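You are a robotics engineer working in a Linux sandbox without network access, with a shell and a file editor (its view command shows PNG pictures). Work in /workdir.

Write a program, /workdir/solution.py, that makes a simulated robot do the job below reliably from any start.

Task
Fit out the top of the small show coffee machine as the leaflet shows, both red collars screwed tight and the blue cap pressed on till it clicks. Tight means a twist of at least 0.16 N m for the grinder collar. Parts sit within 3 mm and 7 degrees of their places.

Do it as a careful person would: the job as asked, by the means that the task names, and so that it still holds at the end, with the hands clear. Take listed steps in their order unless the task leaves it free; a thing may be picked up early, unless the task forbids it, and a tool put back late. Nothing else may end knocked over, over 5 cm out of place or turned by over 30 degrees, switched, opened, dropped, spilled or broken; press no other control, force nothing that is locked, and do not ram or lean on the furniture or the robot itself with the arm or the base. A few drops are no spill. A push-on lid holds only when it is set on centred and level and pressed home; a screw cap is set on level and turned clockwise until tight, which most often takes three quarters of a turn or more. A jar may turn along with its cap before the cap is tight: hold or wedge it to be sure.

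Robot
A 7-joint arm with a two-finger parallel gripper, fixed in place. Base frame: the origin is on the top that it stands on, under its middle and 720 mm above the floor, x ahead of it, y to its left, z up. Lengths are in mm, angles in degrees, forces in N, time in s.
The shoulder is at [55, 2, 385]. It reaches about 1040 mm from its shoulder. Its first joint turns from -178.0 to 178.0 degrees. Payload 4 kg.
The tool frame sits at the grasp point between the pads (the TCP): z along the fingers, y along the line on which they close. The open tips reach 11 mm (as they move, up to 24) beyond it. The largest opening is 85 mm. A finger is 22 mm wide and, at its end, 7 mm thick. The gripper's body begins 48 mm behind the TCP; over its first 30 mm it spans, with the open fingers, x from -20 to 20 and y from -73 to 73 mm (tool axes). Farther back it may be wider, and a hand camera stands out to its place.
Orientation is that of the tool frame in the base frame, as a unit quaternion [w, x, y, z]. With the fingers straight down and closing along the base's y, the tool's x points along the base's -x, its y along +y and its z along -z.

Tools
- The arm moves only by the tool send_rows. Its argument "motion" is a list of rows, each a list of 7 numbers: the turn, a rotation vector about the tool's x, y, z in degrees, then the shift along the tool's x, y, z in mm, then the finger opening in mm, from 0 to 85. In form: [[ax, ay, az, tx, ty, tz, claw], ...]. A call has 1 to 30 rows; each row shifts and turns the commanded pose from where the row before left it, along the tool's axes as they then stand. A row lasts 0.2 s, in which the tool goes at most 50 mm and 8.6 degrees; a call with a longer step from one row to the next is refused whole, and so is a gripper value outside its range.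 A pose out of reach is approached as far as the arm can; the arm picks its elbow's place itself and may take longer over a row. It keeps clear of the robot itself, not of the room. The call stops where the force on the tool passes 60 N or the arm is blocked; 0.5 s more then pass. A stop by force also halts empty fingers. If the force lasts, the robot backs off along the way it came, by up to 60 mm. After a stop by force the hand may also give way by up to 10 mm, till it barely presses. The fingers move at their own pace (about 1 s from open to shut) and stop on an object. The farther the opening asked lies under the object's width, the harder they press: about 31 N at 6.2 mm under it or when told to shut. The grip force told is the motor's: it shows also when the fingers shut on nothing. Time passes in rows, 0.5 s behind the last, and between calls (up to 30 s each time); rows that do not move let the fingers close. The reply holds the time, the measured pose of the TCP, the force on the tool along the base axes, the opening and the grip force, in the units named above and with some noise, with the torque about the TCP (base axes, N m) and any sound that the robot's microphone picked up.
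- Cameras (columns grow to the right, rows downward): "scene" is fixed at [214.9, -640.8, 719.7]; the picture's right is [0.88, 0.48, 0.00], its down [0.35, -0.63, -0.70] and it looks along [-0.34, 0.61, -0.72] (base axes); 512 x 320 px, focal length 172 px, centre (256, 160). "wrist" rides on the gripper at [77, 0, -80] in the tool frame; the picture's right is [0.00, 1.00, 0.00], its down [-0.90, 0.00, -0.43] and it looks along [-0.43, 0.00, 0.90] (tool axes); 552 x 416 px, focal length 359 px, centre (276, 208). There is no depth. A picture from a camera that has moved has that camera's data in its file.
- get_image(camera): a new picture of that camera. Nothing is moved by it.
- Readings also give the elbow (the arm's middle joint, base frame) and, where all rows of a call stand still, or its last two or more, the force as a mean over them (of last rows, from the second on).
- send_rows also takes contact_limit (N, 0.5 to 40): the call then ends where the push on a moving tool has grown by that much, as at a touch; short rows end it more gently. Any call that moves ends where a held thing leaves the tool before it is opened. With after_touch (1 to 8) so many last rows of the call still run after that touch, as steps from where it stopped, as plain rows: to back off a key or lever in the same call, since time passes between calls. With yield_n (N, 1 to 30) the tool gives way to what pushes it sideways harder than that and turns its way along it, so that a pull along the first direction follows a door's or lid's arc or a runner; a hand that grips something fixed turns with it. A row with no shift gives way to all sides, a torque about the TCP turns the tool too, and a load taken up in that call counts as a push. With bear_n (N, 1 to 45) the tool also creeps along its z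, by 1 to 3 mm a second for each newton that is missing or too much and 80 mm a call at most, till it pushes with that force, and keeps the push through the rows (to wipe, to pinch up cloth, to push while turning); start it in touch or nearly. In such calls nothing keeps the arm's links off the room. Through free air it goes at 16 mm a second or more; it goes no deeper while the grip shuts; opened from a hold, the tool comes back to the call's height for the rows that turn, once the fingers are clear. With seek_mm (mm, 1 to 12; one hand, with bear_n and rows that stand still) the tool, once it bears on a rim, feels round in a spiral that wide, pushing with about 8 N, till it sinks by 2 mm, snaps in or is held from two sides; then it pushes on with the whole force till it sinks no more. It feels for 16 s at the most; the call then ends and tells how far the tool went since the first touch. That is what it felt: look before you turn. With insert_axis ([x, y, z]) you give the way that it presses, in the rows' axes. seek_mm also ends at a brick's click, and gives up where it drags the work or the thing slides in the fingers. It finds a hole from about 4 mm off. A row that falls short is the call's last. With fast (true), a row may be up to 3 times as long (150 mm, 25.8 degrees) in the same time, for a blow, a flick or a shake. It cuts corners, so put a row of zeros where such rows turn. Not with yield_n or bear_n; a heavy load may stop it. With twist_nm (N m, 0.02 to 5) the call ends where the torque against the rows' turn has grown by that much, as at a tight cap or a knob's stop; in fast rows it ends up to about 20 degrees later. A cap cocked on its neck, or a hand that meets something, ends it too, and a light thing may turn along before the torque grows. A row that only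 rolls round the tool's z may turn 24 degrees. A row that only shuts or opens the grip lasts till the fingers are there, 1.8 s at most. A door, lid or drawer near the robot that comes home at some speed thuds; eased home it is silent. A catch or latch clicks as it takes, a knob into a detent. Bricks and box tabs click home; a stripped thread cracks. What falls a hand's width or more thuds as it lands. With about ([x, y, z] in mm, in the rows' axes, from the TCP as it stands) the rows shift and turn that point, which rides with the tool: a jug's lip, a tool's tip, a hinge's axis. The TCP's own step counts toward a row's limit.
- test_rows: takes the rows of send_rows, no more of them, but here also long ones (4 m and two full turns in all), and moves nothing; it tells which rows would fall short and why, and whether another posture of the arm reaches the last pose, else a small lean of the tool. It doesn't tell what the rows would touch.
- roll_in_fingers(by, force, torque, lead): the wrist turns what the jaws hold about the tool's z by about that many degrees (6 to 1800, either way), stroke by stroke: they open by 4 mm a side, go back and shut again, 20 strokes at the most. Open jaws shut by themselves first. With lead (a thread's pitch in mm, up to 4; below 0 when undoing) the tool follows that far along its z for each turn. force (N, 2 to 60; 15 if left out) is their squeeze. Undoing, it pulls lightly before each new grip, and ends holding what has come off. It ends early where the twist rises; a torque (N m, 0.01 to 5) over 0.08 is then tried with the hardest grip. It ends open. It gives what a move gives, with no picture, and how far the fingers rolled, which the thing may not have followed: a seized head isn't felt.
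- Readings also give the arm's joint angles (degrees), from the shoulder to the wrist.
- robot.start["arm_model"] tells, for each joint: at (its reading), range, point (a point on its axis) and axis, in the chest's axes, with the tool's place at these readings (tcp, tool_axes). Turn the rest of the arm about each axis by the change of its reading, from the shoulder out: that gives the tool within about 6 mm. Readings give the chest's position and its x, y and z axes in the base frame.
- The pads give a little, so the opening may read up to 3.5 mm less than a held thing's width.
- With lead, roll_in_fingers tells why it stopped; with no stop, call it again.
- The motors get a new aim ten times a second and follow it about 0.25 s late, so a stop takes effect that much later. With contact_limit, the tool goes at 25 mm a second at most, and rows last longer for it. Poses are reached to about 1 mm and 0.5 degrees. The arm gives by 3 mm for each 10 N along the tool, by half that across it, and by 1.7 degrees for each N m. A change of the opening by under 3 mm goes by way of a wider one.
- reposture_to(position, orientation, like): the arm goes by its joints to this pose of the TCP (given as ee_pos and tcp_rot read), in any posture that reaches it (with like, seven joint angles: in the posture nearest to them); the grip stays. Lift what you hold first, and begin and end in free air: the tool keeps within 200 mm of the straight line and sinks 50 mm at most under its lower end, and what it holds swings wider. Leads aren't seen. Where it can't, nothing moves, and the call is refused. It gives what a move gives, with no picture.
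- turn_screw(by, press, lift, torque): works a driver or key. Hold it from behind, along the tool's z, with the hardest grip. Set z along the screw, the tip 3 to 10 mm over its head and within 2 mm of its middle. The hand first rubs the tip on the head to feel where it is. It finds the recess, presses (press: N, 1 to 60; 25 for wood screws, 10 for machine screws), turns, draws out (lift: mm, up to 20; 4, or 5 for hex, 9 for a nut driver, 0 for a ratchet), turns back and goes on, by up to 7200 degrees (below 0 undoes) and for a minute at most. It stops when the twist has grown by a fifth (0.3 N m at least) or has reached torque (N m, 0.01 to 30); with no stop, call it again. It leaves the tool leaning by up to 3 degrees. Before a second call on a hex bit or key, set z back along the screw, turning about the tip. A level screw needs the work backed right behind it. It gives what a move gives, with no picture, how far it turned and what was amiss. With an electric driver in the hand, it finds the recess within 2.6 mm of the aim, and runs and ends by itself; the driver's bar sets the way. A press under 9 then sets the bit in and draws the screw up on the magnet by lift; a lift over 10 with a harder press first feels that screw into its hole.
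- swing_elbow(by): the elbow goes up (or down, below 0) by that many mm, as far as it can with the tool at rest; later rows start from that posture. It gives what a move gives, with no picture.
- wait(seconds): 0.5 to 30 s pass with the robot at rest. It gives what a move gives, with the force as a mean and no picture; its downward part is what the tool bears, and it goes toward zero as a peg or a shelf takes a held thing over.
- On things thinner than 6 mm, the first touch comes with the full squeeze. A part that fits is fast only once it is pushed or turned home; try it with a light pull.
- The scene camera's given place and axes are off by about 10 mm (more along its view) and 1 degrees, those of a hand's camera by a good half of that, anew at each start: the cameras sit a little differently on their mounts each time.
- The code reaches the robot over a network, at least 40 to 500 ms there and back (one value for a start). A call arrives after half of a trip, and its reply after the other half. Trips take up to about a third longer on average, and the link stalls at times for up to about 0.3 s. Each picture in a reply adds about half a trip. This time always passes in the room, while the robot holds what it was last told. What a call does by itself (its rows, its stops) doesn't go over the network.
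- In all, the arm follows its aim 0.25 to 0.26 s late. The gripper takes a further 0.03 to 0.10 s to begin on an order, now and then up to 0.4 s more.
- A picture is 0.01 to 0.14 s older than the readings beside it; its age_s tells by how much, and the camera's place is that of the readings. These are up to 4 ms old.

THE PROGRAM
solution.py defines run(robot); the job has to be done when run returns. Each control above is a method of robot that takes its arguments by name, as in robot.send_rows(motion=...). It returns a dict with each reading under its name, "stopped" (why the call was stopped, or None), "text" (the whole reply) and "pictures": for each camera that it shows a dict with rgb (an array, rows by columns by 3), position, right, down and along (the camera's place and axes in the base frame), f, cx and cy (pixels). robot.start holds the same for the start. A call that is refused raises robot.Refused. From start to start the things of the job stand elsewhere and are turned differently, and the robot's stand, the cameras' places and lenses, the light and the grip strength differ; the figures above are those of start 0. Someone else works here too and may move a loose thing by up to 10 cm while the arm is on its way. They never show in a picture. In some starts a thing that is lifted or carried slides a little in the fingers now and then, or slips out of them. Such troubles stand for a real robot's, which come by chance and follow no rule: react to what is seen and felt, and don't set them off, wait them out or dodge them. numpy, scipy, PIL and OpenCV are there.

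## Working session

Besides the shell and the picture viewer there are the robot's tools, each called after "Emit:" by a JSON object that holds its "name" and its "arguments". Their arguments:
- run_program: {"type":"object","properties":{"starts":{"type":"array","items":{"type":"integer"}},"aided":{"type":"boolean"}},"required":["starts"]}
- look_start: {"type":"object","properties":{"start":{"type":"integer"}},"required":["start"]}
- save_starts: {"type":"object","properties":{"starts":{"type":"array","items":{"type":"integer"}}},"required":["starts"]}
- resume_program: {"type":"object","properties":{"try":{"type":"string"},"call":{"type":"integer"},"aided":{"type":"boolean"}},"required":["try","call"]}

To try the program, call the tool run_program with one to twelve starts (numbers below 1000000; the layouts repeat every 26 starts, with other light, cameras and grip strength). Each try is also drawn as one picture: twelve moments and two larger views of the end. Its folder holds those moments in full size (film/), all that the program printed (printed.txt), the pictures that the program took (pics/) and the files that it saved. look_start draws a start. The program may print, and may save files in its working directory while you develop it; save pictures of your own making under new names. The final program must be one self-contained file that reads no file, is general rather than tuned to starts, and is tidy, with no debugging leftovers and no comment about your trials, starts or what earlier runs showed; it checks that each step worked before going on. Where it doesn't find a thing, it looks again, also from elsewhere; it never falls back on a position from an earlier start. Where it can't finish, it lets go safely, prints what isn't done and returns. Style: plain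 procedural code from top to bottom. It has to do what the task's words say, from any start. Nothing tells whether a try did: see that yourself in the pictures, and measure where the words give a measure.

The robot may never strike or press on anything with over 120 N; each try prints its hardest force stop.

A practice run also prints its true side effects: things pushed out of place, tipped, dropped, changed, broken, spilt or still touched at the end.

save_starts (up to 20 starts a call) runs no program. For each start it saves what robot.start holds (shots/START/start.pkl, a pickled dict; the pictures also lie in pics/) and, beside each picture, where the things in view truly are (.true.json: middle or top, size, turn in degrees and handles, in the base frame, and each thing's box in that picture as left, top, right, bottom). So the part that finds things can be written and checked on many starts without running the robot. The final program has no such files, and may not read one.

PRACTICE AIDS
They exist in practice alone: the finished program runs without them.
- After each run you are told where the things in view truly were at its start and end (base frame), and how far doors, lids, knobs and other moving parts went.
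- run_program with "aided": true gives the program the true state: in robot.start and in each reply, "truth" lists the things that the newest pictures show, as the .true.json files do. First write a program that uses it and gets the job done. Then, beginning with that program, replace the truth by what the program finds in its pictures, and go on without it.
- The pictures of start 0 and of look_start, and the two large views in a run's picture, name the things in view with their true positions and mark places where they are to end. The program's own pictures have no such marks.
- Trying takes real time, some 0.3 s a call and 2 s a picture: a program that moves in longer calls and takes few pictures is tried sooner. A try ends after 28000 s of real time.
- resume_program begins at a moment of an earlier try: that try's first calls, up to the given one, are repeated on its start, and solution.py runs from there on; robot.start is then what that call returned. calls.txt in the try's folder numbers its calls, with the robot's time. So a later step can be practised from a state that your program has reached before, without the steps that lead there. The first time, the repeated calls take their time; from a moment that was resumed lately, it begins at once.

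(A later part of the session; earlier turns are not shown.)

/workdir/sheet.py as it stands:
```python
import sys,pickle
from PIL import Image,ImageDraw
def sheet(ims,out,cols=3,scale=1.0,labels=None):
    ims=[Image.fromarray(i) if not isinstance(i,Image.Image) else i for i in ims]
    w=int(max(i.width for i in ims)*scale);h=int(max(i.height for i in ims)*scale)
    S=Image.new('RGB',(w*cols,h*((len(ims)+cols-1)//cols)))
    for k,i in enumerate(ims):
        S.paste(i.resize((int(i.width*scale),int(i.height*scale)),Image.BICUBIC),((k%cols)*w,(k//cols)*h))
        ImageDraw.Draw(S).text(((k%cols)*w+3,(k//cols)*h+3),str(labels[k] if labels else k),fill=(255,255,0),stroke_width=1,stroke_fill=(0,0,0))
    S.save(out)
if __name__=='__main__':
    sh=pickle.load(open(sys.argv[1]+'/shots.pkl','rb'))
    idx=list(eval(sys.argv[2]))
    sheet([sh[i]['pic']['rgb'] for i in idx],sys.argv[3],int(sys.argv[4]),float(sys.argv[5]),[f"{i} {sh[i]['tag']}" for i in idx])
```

View /workdir/pics/a.png

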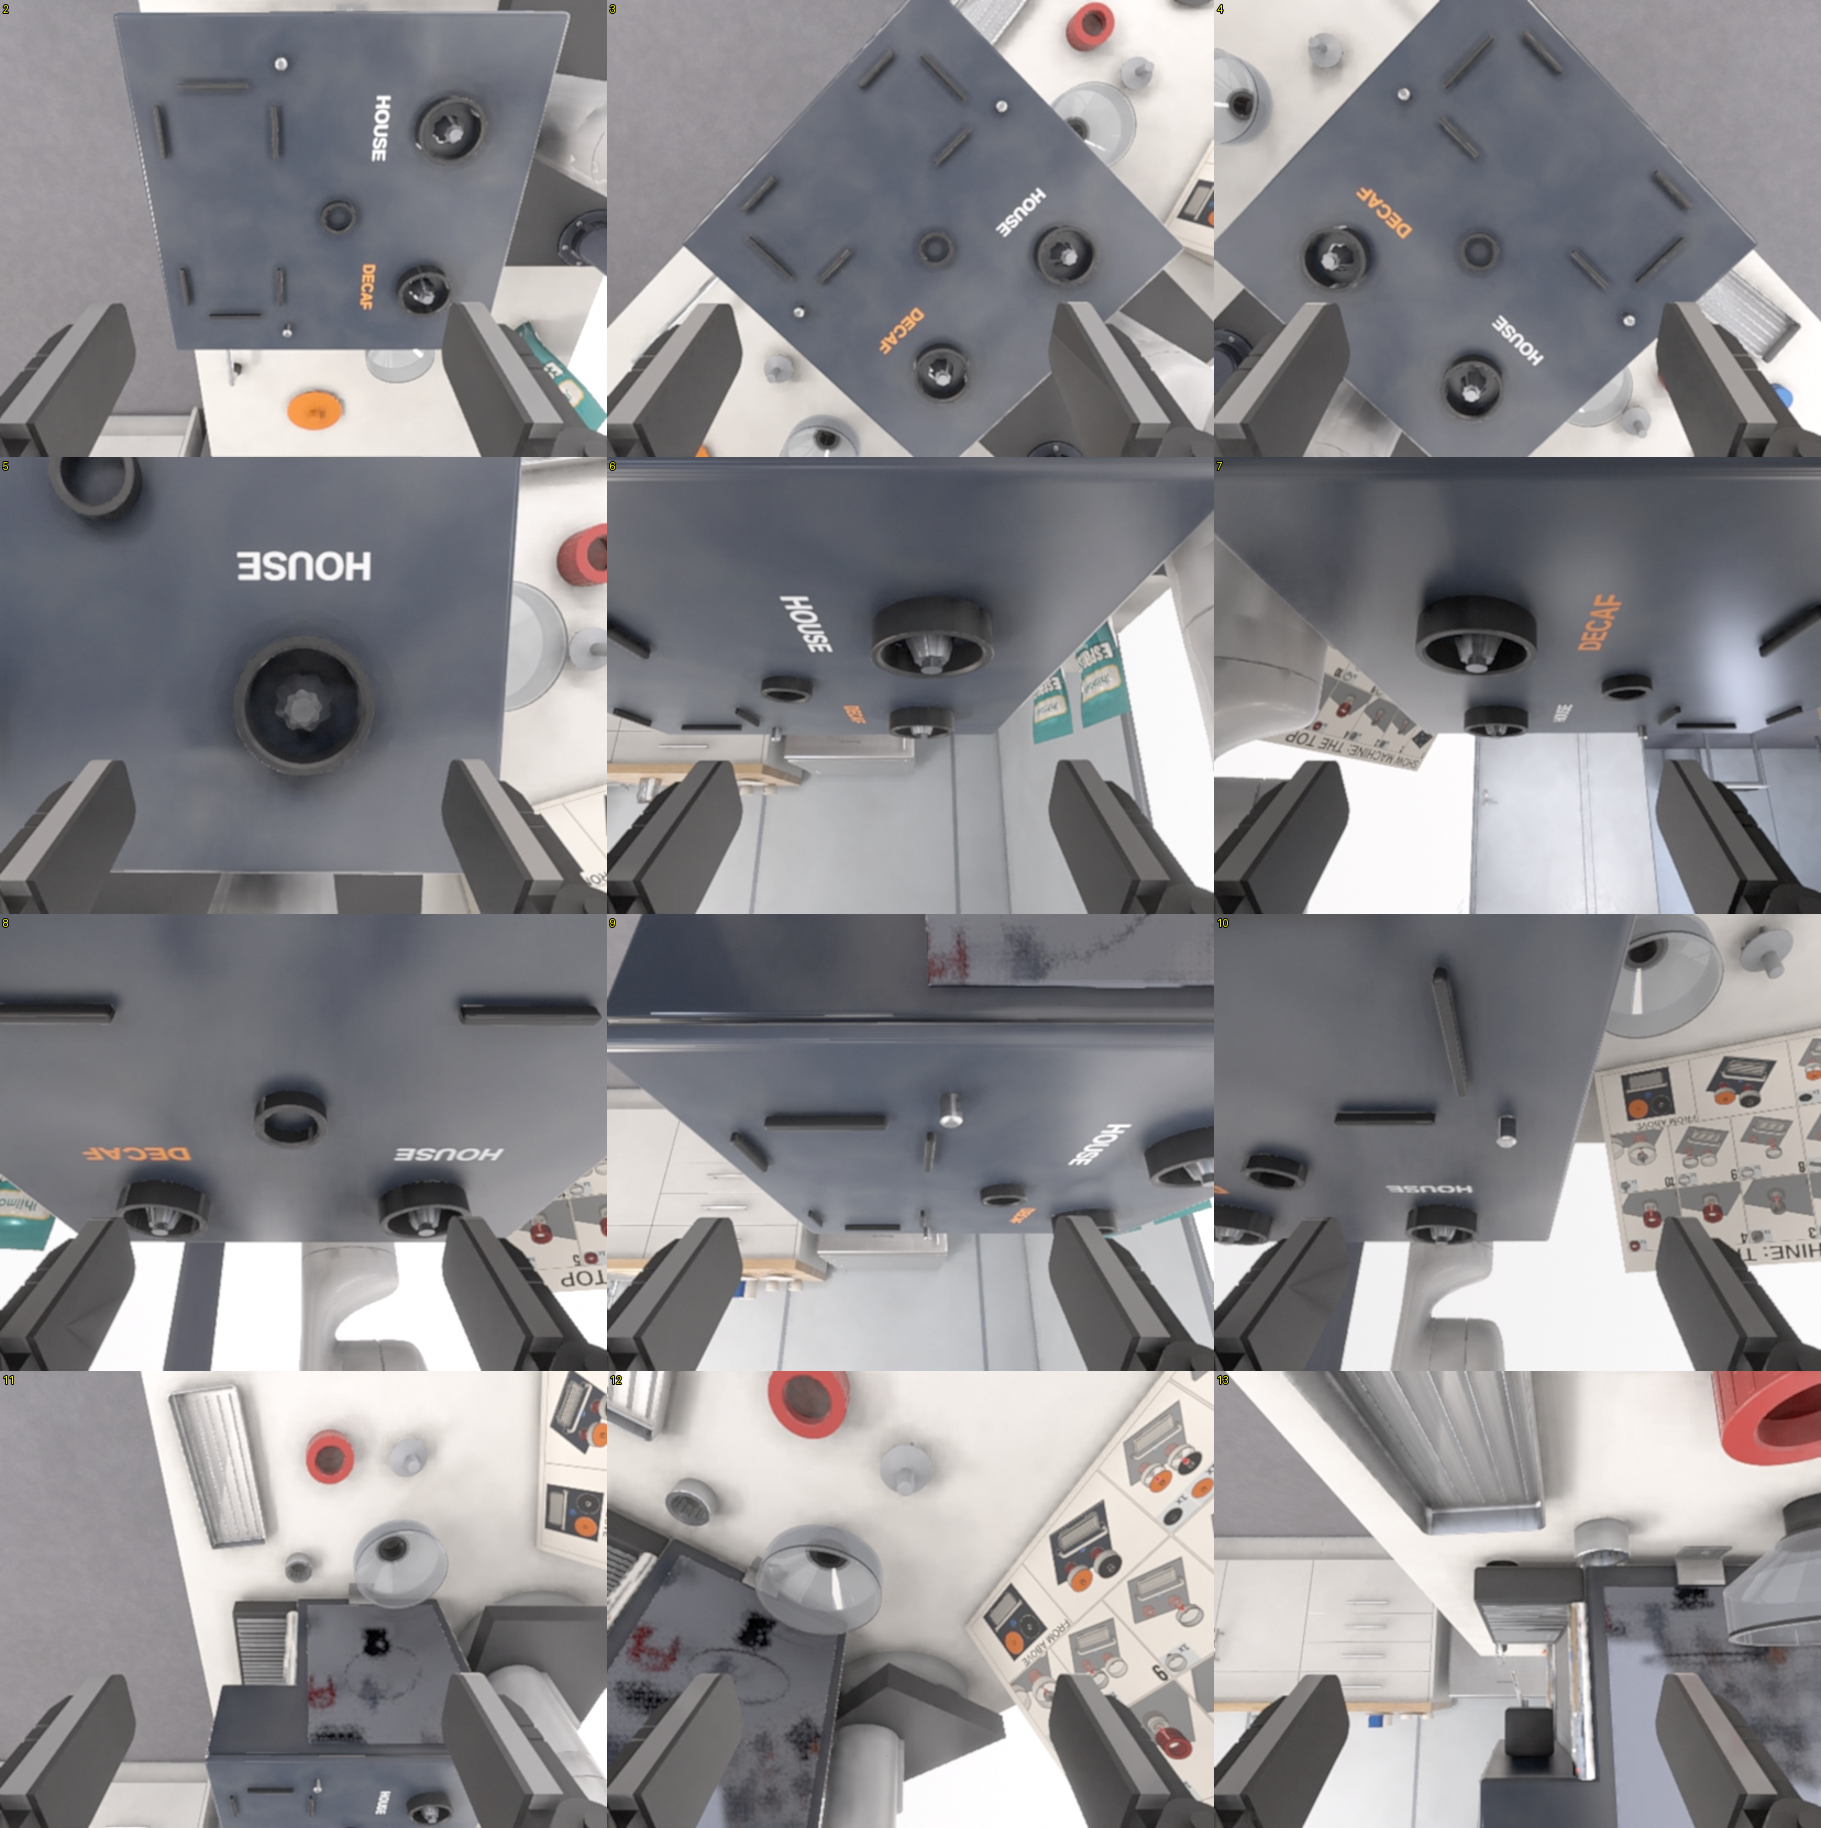

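View /workdir/pics/b.png

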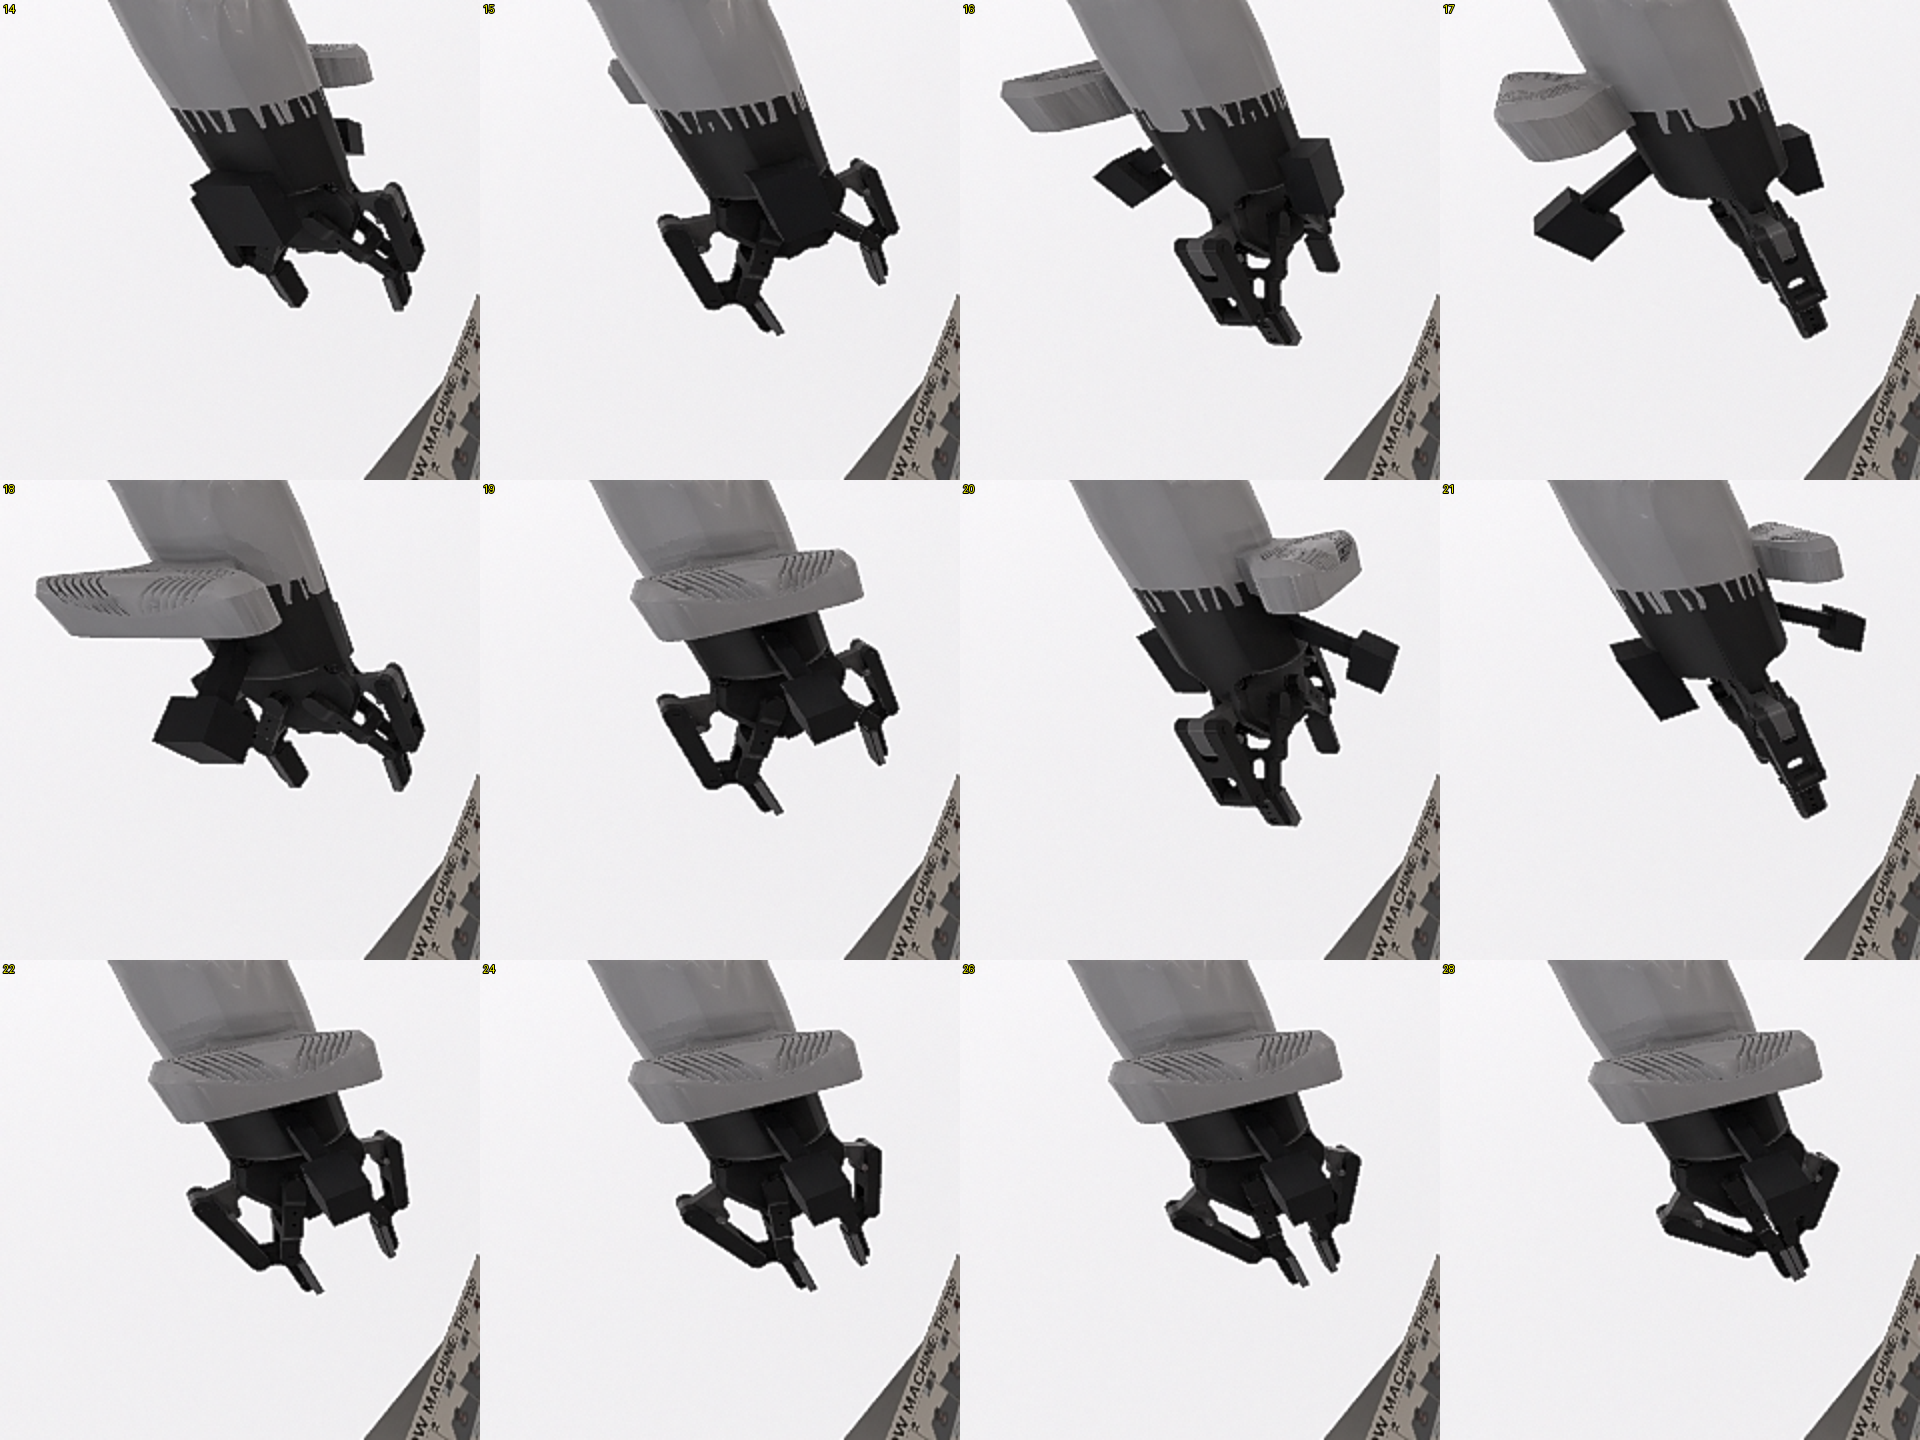

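```bash
cd /workdir; cat > carve.py <<'E'
import pickle,numpy as np,cv2
from scipy.optimize import minimize
from scipy.ndimage import map_coordinates
sh=pickle.load(open('runs/007_start0/shots.pkl','rb'))[14:22]
ms=[cv2.GaussianBlur((s['pic']['rgb'].mean(2)<190).astype('f4'),(0,0),.7) for s in sh]
def carve(P,off):
    v=np.ones(len(P))
    for s,m in zip(sh,ms):
        p=s['pic']; d=P@s['R'].T+s['p']-(p['position']+off)
        z=d@p['along']; u=d@p['right']/z*p['f']+p['cx']; w=d@p['down']/z*p['f']+p['cy']
        v=np.minimum(v,map_coordinates(m,[w-.5,u-.5],order=1,mode='nearest'))
    return v
G=np.stack(np.meshgrid(np.arange(-90,120,2.5),np.arange(-90,90,2.5),np.arange(-100,30,2.5),indexing='ij'),-1).reshape(-1,3)
r=minimize(lambda o:-carve(G,np.r_[o,0]).sum(),[0,0],method='Nelder-Mead',options=dict(initial_simplex=[[0,0],[8,0],[0,8]],xatol=.2,fatol=5))
print(r.x)
xs,ys,zs=np.arange(-90,120,1.5),np.arange(-90,90,1.5),np.arange(-190,45,1.5)
G=np.stack(np.meshgrid(xs,ys,zs,indexing='ij'),-1)
V=carve(G.reshape(-1,3),np.r_[r.x,0]).reshape(G.shape[:3])>.4
zmax=G[V][:,2].max(); print('zmax',zmax)
for k in range(0,len(zs),4):
    if V[:,:,k].any():
        P=G[:,:,k][V[:,:,k]]; A=P[P[:,0]>48]; B=P[P[:,0]<-44]; C=P[np.abs(P[:,0])<12]
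        print(round(zs[k]-zmax+11),'x',P[:,0].min(),P[:,0].max(),'y',P[:,1].min(),P[:,1].max(),'inner',np.abs(C[:,1]).min() if len(C) else None,'| cam y',(A[:,1].min(),A[:,1].max()) if len(A) else '', 'back y',(B[:,1].min(),B[:,1].max()) if len(B) else '')
im=np.hstack([V.sum(1).T,V.sum(0).T]); im=np.where(im>0,80+im*2,0).clip(0,255).astype('uint8')
cv2.imwrite('pics/a.png',cv2.resize(im,None,fx=4,fy=4,interpolation=0))
E
python3 carve.py | sed 's/np.float64//g'
cat > ba0.py <<'E'
import pickle,numpy as np,cv2,sys
from scipy.optimize import least_squares
from scipy.spatial.transform import Rotation as Rot
np.set_printoptions(precision=2,suppress=True,linewidth=150)
sh=pickle.load(open('runs/007_start0/shots.pkl','rb'))[:11]+[s for s in pickle.load(open('runs/005_start0/shots.pkl','rb')) if s['tag']=='m']
def cam(p,x):
    A=np.c_[p['right'],p['down'],p['along']]
    return p['position']+A@x[:3],A@Rot.from_rotvec(x[3:6],degrees=True).as_matrix()
for s in sh[:3]:
    p=s['pic'];print(s['R'].T@(p['position']-s['p']),(s['R'].T@np.c_[p['right'],p['down'],p['along']]).round(4).tolist())
def ortho(p,x,z,x0=180,y0=-120,n=680,res=.5):
    o,A=cam(p,x); K=np.array([[p['f'],0,p['cx']-.5],[0,p['f'],p['cy']-.5],[0,0,1]])
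    H=K@A.T@np.c_[[0,res,0],[res,0,0],np.array([x0,y0,z])-o]
    return cv2.warpPerspective(p['rgb'],H,(n,n),flags=cv2.INTER_CUBIC|cv2.WARP_INVERSE_MAP),H
if __name__=='__main__':
    from sheet import sheet
    sheet([ortho(sh[i]['pic'],np.zeros(6),300)[0] for i in (0,1,2,3,4,12)],'pics/b.png',3,.9)
E
python3 ba0.py
```

```text
[ 4007.12182617 -1744.46728516]
zmax 44.0
-223 x -90.0 118.5 y -90.0 88.5 inner 0.0 | cam y ((-90.0), (88.5)) back y ((-90.0), (88.5))
-217 x -90.0 118.5 y -90.0 88.5 inner 0.0 | cam y ((-90.0), (88.5)) back y ((-90.0), (88.5))
-211 x -90.0 118.5 y -90.0 88.5 inner 0.0 | cam y ((-90.0), (88.5)) back y ((-90.0), (88.5))
-205 x -90.0 118.5 y -90.0 88.5 inner 0.0 | cam y ((-90.0), (88.5)) back y ((-90.0), (88.5))
-199 x -90.0 118.5 y -90.0 88.5 inner 0.0 | cam y ((-90.0), (88.5)) back y ((-90.0), (88.5))
-193 x -90.0 118.5 y -90.0 88.5 inner 0.0 | cam y ((-90.0), (88.5)) back y ((-90.0), (88.5))
-187 x -90.0 118.5 y -90.0 88.5 inner 0.0 | cam y ((-90.0), (88.5)) back y ((-90.0), (88.5))
-181 x -90.0 118.5 y -90.0 88.5 inner 0.0 | cam y ((-90.0), (88.5)) back y ((-90.0), (88.5))
-175 x -90.0 118.5 y -90.0 88.5 inner 0.0 | cam y ((-90.0), (88.5)) back y ((-90.0), (88.5))
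-169 x -90.0 118.5 y -90.0 88.5 inner 0.0 | cam y ((-90.0), (88.5)) back y ((-90.0), (88.5))
-163 x -90.0 118.5 y -90.0 88.5 inner 0.0 | cam y ((-90.0), (88.5)) back y ((-90.0), (88.5))
-157 x -90.0 118.5 y -90.0 88.5 inner 0.0 | cam y ((-90.0), (88.5)) back y ((-90.0), (88.5))
-151 x -90.0 118.5 y -90.0 88.5 inner 0.0 | cam y ((-90.0), (88.5)) back y ((-90.0), (88.5))
-145 x -90.0 118.5 y -90.0 88.5 inner 0.0 | cam y ((-90.0), (88.5)) back y ((-90.0), (88.5))
-139 x -90.0 118.5 y -90.0 88.5 inner 0.0 | cam y ((-90.0), (88.5)) back y ((-90.0), (88.5))
-133 x -90.0 118.5 y -90.0 88.5 inner 0.0 | cam y ((-90.0), (88.5)) back y ((-90.0), (88.5))
-127 x -90.0 118.5 y -90.0 88.5 inner 0.0 | cam y ((-90.0), (88.5)) back y ((-90.0), (88.5))
-121 x -90.0 118.5 y -90.0 88.5 inner 0.0 | cam y ((-90.0), (88.5)) back y ((-90.0), (88.5))
-115 x -90.0 118.5 y -90.0 88.5 inner 0.0 | cam y ((-90.0), (88.5)) back y ((-90.0), (88.5))
-109 x -90.0 118.5 y -90.0 88.5 inner 0.0 | cam y ((-90.0), (88.5)) back y ((-90.0), (88.5))
-103 x -90.0 118.5 y -90.0 88.5 inner 0.0 | cam y ((-90.0), (88.5)) back y ((-90.0), (88.5))
-97 x -90.0 118.5 y -90.0 88.5 inner 0.0 | cam y ((-90.0), (88.5)) back y ((-90.0), (88.5))
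-91 x -90.0 118.5 y -90.0 88.5 inner 0.0 | cam y ((-90.0), (88.5)) back y ((-90.0), (88.5))
-85 x -90.0 118.5 y -90.0 88.5 inner 0.0 | cam y ((-90.0), (88.5)) back y ((-90.0), (88.5))
-79 x -90.0 118.5 y -90.0 88.5 inner 0.0 | cam y ((-90.0), (88.5)) back y ((-90.0), (88.5))
-73 x -90.0 118.5 y -90.0 88.5 inner 0.0 | cam y ((-90.0), (88.5)) back y ((-90.0), (88.5))
-67 x -90.0 118.5 y -90.0 88.5 inner 0.0 | cam y ((-90.0), (88.5)) back y ((-90.0), (88.5))
-61 x -90.0 118.5 y -90.0 88.5 inner 0.0 | cam y ((-90.0), (88.5)) back y ((-90.0), (88.5))
-55 x -90.0 118.5 y -90.0 88.5 inner 0.0 | cam y ((-90.0), (88.5)) back y ((-90.0), (88.5))
-49 x -90.0 118.5 y -90.0 88.5 inner 0.0 | cam y ((-90.0), (88.5)) back y ((-90.0), (88.5))
-43 x -90.0 118.5 y -90.0 88.5 inner 0.0 | cam y ((-90.0), (88.5)) back y ((-90.0), (88.5))
-37 x -90.0 118.5 y -90.0 88.5 inner 0.0 | cam y ((-90.0), (88.5)) back y ((-90.0), (88.5))
-31 x -90.0 118.5 y -90.0 88.5 inner 0.0 | cam y ((-90.0), (88.5)) back y ((-90.0), (88.5))
-25 x -90.0 118.5 y -90.0 88.5 inner 0.0 | cam y ((-90.0), (88.5)) back y ((-90.0), (88.5))
-19 x -90.0 118.5 y -90.0 88.5 inner 0.0 | cam y ((-90.0), (88.5)) back y ((-90.0), (88.5))
-13 x -90.0 118.5 y -90.0 88.5 inner 0.0 | cam y ((-90.0), (88.5)) back y ((-90.0), (88.5))
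-7 x -90.0 118.5 y -90.0 88.5 inner 0.0 | cam y ((-90.0), (88.5)) back y ((-90.0), (88.5))
-1 x -90.0 118.5 y -90.0 88.5 inner 0.0 | cam y ((-90.0), (88.5)) back y ((-90.0), (88.5))
5 x -90.0 118.5 y -90.0 88.5 inner 0.0 | cam y ((-90.0), (88.5)) back y ((-90.0), (88.5))
11 x -90.0 118.5 y -90.0 88.5 inner 0.0 | cam y ((-90.0), (88.5)) back y ((-90.0), (88.5))
[ 77.     0.08 -79.8 ] [[0.0003, -0.9033, -0.4292], [1.0, -0.0002, 0.001], [-0.0011, -0.4292, 0.9033]]
[ 77.04  -0.21 -80.06] [[-0.001, -0.903, -0.4296], [1.0, -0.0009, -0.0006], [0.0001, -0.4296, 0.903]]
[ 76.71  -0.1  -79.89] [[-0.0002, -0.9022, -0.4313], [1.0, -0.0001, -0.0003], [0.0003, -0.4313, 0.9022]]
```

View /workdir/pics/b.png

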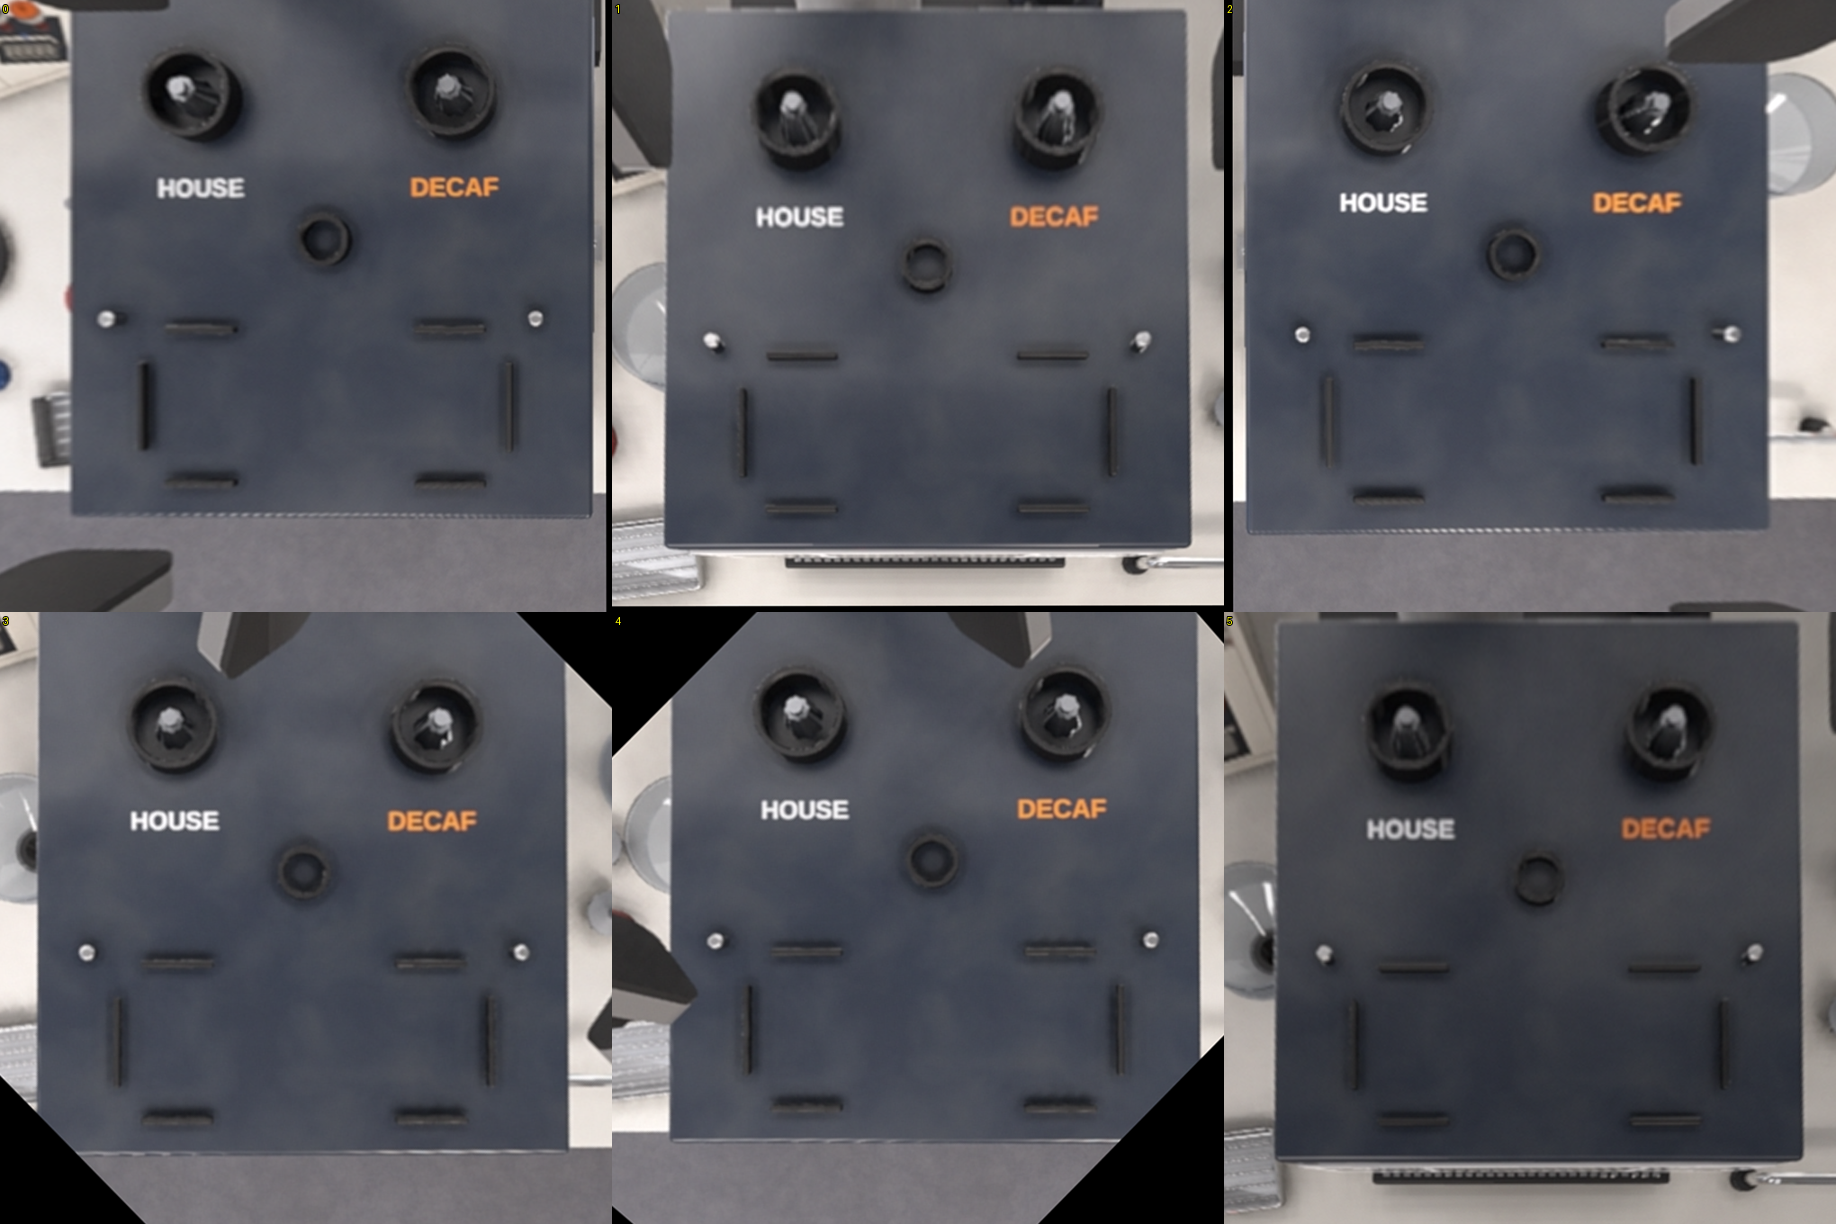

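```bash
cd /workdir; python3 - <<'E'
s=open('carve.py').read()
s=s.replace("r=minimize(lambda o:-carve(G,np.r_[o,0]).sum(),","r=minimize(lambda o:-carve(G,np.r_[o,0])[np.abs(G[:,1])+np.abs(G[:,0])>45].sum()/np.linalg.norm(sh[0]['pic']['position']+np.r_[o,0]-sh[0]['p']-[0,0,50])**3*2e7 if np.abs(o).max()<25 else 0,")
s=s.replace("mode='nearest'","mode='constant'")
open('carve.py','w').write(s)
E
python3 carve.py | sed 's/np.float64//g'
cat > ba1.py <<'E'
from ba0 import *
def labels(p,x,z=300):
    im,H=ortho(p,x,z); im=im.astype('f4'); out={}
    for k,(cx,cy) in enumerate(((295,-19),(295,121))):
        r,c=int((cx-180)*2),int((cy+120)*2)
        g=im[:,:,0]; g=g-cv2.morphologyEx(g,cv2.MORPH_OPEN,np.ones((25,25)))
        for hw,hh in ((85,45),(62,22),(62,22)):
            w=g[r-hh:r+hh+1,c-hw:c+hw+1]; top=np.percentile(w,97); w=np.clip((w/top-.25)/.5,0,1)
            yy,xx=np.mgrid[r-hh:r+hh+1,c-hw:c+hw+1]; rr,cc=(w*yy).sum()/w.sum(),(w*xx).sum()/w.sum(); r,c=int(round(rr)),int(round(cc))
        sx=np.sqrt((w*(xx-cc)**2).sum()/w.sum())/2; sy=np.sqrt((w*(yy-rr)**2).sum()/w.sum())/2
        u=H@[cc,rr,1]
        if 12.5<sx<15.5 and sy<4.5 and top>40: out[k]=u[:2]/u[2]+.5
    return out
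def proj(p,x,P):
    o,A=cam(p,x); d=(np.asarray(P)-o)@A; n=d[...,:2]/d[...,2:]
    if len(x)>6: n=n*(1+x[6]/100+x[7]/100*(n**2).sum(-1,keepdims=True))
    return n*p['f']+[p['cx'],p['cy']]
x=np.zeros(6);z=300
for it in range(2):
    obs=[]
    for i,s in enumerate(sh):
        try: obs+=[(i,k,u) for k,u in labels(s['pic'],x,z).items()]
        except Exception as e: pass
    def res(v,n=6): return np.concatenate([proj(sh[i]['pic'],v[:n],v[n+3*k:n+3+3*k])-u for i,k,u in obs])
    r=least_squares(res,np.r_[x,295,-19,300,295,121,300],loss='soft_l1',f_scale=.3); x=r.x[:6]; z=r.x[8]
X=x
if __name__=='__main__':
    print(r.x, np.sqrt(np.diag(np.linalg.inv(r.jac.T@r.jac)))*.2)
    for o,e in zip(obs,r.fun.reshape(-1,2)): print(o[0],o[1],o[2].round(),e)
    r=least_squares(lambda v:res(v,8),np.r_[x,0,0,295,-19,300,295,121,300],loss='soft_l1',f_scale=.3); print(r.x,np.median(np.abs(r.fun)),np.sqrt(np.diag(np.linalg.inv(r.jac.T@r.jac)))*.2)
E
python3 ba1.py
```

```text
[ 24.99302465 -23.89639556]
zmax 44.0
-217 x -40.5 40.5 y -40.5 40.5 inner 0.0 | cam y  back y 
-211 x -40.5 40.5 y -42.0 40.5 inner 0.0 | cam y  back y 
-205 x -42.0 42.0 y -42.0 42.0 inner 0.0 | cam y  back y 
-199 x -42.0 43.5 y -42.0 43.5 inner 0.0 | cam y  back y 
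-193 x -43.5 70.5 y -43.5 43.5 inner 0.0 | cam y ((-31.5), (16.5)) back y 
-187 x -43.5 85.5 y -52.5 52.5 inner 0.0 | cam y ((-52.5), (52.5)) back y 
-181 x -43.5 90.0 y -54.0 54.0 inner 0.0 | cam y ((-54.0), (54.0)) back y 
-175 x -43.5 90.0 y -54.0 54.0 inner 0.0 | cam y ((-54.0), (54.0)) back y 
-169 x -43.5 81.0 y -52.5 45.0 inner 0.0 | cam y ((-52.5), (45.0)) back y 
-163 x -43.5 70.5 y -45.0 43.5 inner 0.0 | cam y ((-19.5), (10.5)) back y 
-157 x -43.5 45.0 y -45.0 48.0 inner 0.0 | cam y  back y 
-151 x -43.5 48.0 y -43.5 48.0 inner 0.0 | cam y  back y 
-145 x -60.0 61.5 y -43.5 43.5 inner 0.0 | cam y ((-15.0), (13.5)) back y ((-13.5), (18.0))
-139 x -63.0 78.0 y -43.5 43.5 inner 0.0 | cam y ((-19.5), (18.0)) back y ((-25.5), (30.0))
-133 x -63.0 100.5 y -43.5 43.5 inner 0.0 | cam y ((-33.0), (28.5)) back y ((-24.0), (30.0))
-127 x -63.0 111.0 y -43.5 43.5 inner 0.0 | cam y ((-40.5), (30.0)) back y ((-25.5), (33.0))
-121 x -63.0 108.0 y -43.5 43.5 inner 0.0 | cam y ((-36.0), (28.5)) back y ((-25.5), (34.5))
-115 x -63.0 105.0 y -73.5 73.5 inner 0.0 | cam y ((-24.0), (19.5)) back y ((-25.5), (34.5))
-109 x -63.0 102.0 y -78.0 78.0 inner 0.0 | cam y ((-22.5), (15.0)) back y ((-24.0), (31.5))
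-103 x -61.5 97.5 y -79.5 79.5 inner 0.0 | cam y ((-12.0), (9.0)) back y ((-18.0), (21.0))
-97 x -58.5 24.0 y -81.0 81.0 inner 0.0 | cam y  back y ((-6.0), (7.5))
-91 x -24.0 24.0 y -81.0 82.5 inner 0.0 | cam y  back y 
-85 x -22.5 24.0 y -82.5 82.5 inner 0.0 | cam y  back y 
-79 x -22.5 22.5 y -84.0 84.0 inner 0.0 | cam y  back y 
-73 x -21.0 22.5 y -84.0 84.0 inner 0.0 | cam y  back y 
-67 x -21.0 21.0 y -84.0 84.0 inner 0.0 | cam y  back y 
-61 x -21.0 21.0 y -85.5 85.5 inner 0.0 | cam y  back y 
-55 x -19.5 18.0 y -85.5 85.5 inner 6.0 | cam y  back y 
-49 x -18.0 18.0 y -84.0 84.0 inner 31.5 | cam y  back y 
-43 x -16.5 16.5 y -79.5 79.5 inner 45.0 | cam y  back y 
-37 x -13.5 13.5 y -73.5 73.5 inner 45.0 | cam y  back y 
-31 x -12.0 13.5 y -67.5 66.0 inner 48.0 | cam y  back y 
-25 x -12.0 12.0 y -64.5 66.0 inner 49.5 | cam y  back y 
-19 x -12.0 12.0 y -64.5 64.5 inner 49.5 | cam y  back y 
-13 x -12.0 12.0 y -64.5 64.5 inner 49.5 | cam y  back y 
-7 x -12.0 12.0 y -64.5 64.5 inner 48.0 | cam y  back y 
-1 x -13.5 12.0 y -63.0 63.0 inner 48.0 | cam y  back y 
5 x -12.0 12.0 y -58.5 57.0 inner 49.5 | cam y  back y 
11 x 0.0 3.0 y 52.5 52.5 inner 52.5 | cam y  back y 
[ 77.     0.08 -79.8 ] [[0.0003, -0.9033, -0.4292], [1.0, -0.0002, 0.001], [-0.0011, -0.4292, 0.9033]]
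[ 77.04  -0.21 -80.06] [[-0.001, -0.903, -0.4296], [1.0, -0.0009, -0.0006], [0.0001, -0.4296, 0.903]]
[ 76.71  -0.1  -79.89] [[-0.0002, -0.9022, -0.4313], [1.0, -0.0001, -0.0003], [0.0003, -0.4313, 0.9022]]
[  3.92   1.8    7.94  -0.76   0.08  -0.   287.36 -21.25 290.43 286.98 120.95 290.48] [0.12 0.15 0.21 0.02 0.02 0.03 0.06 0.06 0.11 0.07 0.08 0.13]
0 0 [209. 262.] [-0.1  -0.45]
0 1 [195. 120.] [-0.12 -0.06]
1 0 [341. 254.] [0.33 0.04]
1 1 [199. 254.] [0.69 0.19]
2 0 [346. 118.] [-0.19  0.13]
2 1 [334. 261.] [-0.17 -0.27]
3 0 [376. 194.] [ 0.11 -0.14]
3 1 [268. 300.] [ 0.48 -0.39]
4 0 [276. 310.] [-0.2  -0.23]
4 1 [156. 194.] [0.18 0.09]
5 0 [276.  99.] [0.02 0.  ]
6 0 [185. 156.] [ 0.25 -0.1 ]
6 1 [226. 234.] [ 0.12 -0.04]
7 0 [317. 234.] [-0.02  0.24]
7 1 [348. 156.] [ 0.04 -0.24]
8 0 [404. 219.] [2.07 0.03]
8 1 [128. 218.] [-0.46 -0.1 ]
9 0 [444. 213.] [-0.52  0.05]
9 1 [377. 275.] [-0.57  0.29]
10 0 [199. 250.] [-2.88  0.02]
11 0 [291. 236.] [ 0.14 -0.08]
11 1 [163. 236.] [0.13 0.04]
12 0 [317. 237.] [0.13 0.08]
12 1 [189. 237.] [ 0.2  -0.02]
13 0 [318. 332.] [-0.08  0.05]
13 1 [194. 333.] [-0.08  0.06]
14 0 [337. 285.] [0.08 0.2 ]
14 1 [162. 286.] [-0.01  0.14]
15 0 [257. 181.] [0.14 0.03]
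15 1 [ 35. 180.] [-1.77  0.16]
16 0 [461. 178.] [-0.43  0.14]
16 1 [235. 179.] [0.24 0.08]
17 1 [247. 389.] [-0.09  0.01]
18 0 [250. 395.] [ 0.24 -0.22]
[  3.92   1.75   7.2   -0.77   0.08  -0.01   0.47  -1.11 287.41 -21.23 290.41 287.   120.9  290.47] 0.14084489311251502 [0.12 0.16 0.45 0.03 0.02 0.03 0.18 0.55 0.07 0.06 0.11 0.06 0.08 0.13]
```

View /workdir/pics/a.png

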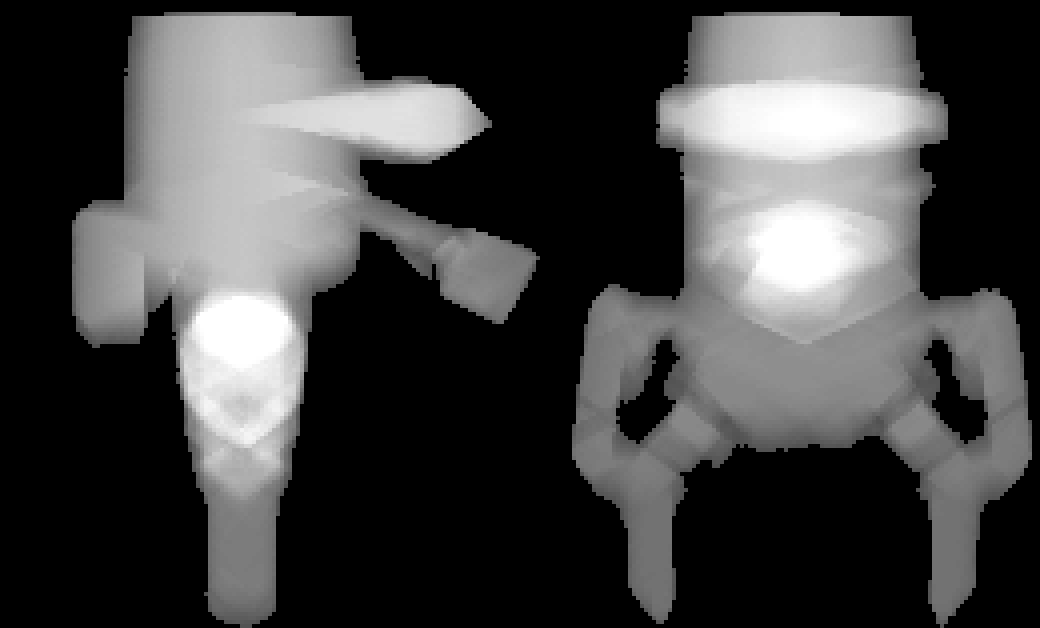

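```bash
cd /workdir; cat > meas.py <<'E'
from ba1 import *
from scipy.ndimage import map_coordinates
from sheet import sheet
def circ(v,n=90):
    a=np.linspace(0,2*np.pi,n,endpoint=False); return np.c_[v[0]+v[3]*np.cos(a),v[1]+v[3]*np.sin(a),np.full(n,v[2])]
def edges(p,uv,k):
    t=np.roll(uv,-1,0)-np.roll(uv,1,0); n=np.c_[t[:,1],-t[:,0]]; n/=np.linalg.norm(n,axis=1)[:,None]
    s=np.arange(-k-.5,k+.6,.25); q=uv[:,None]+s[None,:,None]*n[:,None]
    im=cv2.GaussianBlur(p['rgb'].astype('f4'),(0,0),.6)
    pr=np.stack([map_coordinates(im[:,:,c],[q[...,1]-.5,q[...,0]-.5],order=3,mode='nearest') for c in range(3)],-1)
    g=np.linalg.norm(pr[:,4:]-pr[:,:-4],axis=2); j=g.argmax(1); ok=(j>0)&(j<g.shape[1]-1)&(g.max(1)>5)
    return uv+n*s[2:-2][j][:,None],n,ok*np.minimum(g.max(1)/15,1)
def fitc(ps,x,v,fix=()):
    v=np.array(v,float); fr=[i for i in range(4) if i not in fix]
    for k in (3,2,2,1.5,1.5):
        E=[edges(p,proj(p,x,circ(v)),k) for p in ps]
        def f(w):
            u=v.copy();u[fr]=w
            return np.concatenate([((proj(p,x,circ(u))-e)*n).sum(1)*w_ for p,(e,n,w_) in zip(ps,E)])
        v[fr]=least_squares(f,v[fr],loss='cauchy',f_scale=.5).x
    return v
def overlay(p,x,curves,c,half,sc,gamma=1):
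    u=proj(p,x,np.array(c,float)); M=np.array([[1/sc,0,u[0]-.5-half],[0,1/sc,u[1]-.5-half]])
    im=cv2.warpAffine((255*(p['rgb']/255.)**gamma).astype('uint8'),M,(int(2*half*sc),)*2,flags=cv2.INTER_CUBIC|cv2.WARP_INVERSE_MAP)
    for C in curves:
        for q in (proj(p,x,C)-u+half)*sc: cv2.circle(im,(int(round(q[0])),int(round(q[1]))),1,(0,255,0),-1)
    return im
def backp(p,x,uv,z=None,y=None,xx=None):
    o,A=cam(p,x); d=A@[(uv[0]-p['cx'])/p['f'],(uv[1]-p['cy'])/p['f'],1]
    i,v=(2,z) if z is not None else (1,y) if y is not None else (0,xx)
    return o+d*(v-o[i])/d[i]
P=[s['pic'] for s in sh]
if __name__=='__main__':
    out=[];C={}
    for name,ids,v in (('neckHo',(5,6,14,3),(241,-20,305,24.5)),('neckHi',(5,6,14,3),(241,-20,305,21)),('neckDo',(7,15,16,4,3),(241,120,305,24.5)),('neckDi',(7,15,16,4,3),(241,120,305,21)),
        ('chuteo',(8,15,16,3,4),(316,50,299,14.5)),('chutei',(8,15,16,3,4),(316,50,299,11.5)),('pinH',(9,10,15,2,3),(361,-68,303,4.5)),('pinD',(0,4,16,14,3),(361,168,303,4.5)),('coneH',(5,6,15,2),(241,-20,312,4))):
        C[name]=fitc([P[i] for i in ids],X,v); print(name,C[name])
    cv=[circ(v,40) for v in C.values()]
    out=[overlay(P[i],X,cv,C[n][:3],h,300/h,.6) for i,n,h in ((5,'neckHo',80),(6,'neckHo',70),(7,'neckDo',70),(8,'chuteo',50),(9,'pinH',40),(10,'pinH',40))]
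    out+=[(255*(ortho(P[i],X,z,170,-110,960,1/3)[0]/255.)**.6).astype('uint8')[a:a+600,b:b+600] for i,z,a,b in ((14,294,360,0),(14,294,360,360),(12,290,0,0))]
    sheet(out,'pics/a.png',3,1)
E
python3 meas.py | tail -9
```

```text
neckHo [239.54 -21.51 302.97  22.44]
neckHi [239.67 -20.41 303.56  21.97]
neckDo [239.28 121.46 303.18  22.24]
neckDi [239.18 121.57 302.98  22.27]
chuteo [317.28  50.37 297.7   14.47]
chutei [317.38  50.45 297.13  10.97]
pinH [361.31 -67.2  301.46   3.94]
pinD [360.9  168.76 299.62   3.94]
coneH [239.64 -20.9  311.02   4.58]
```

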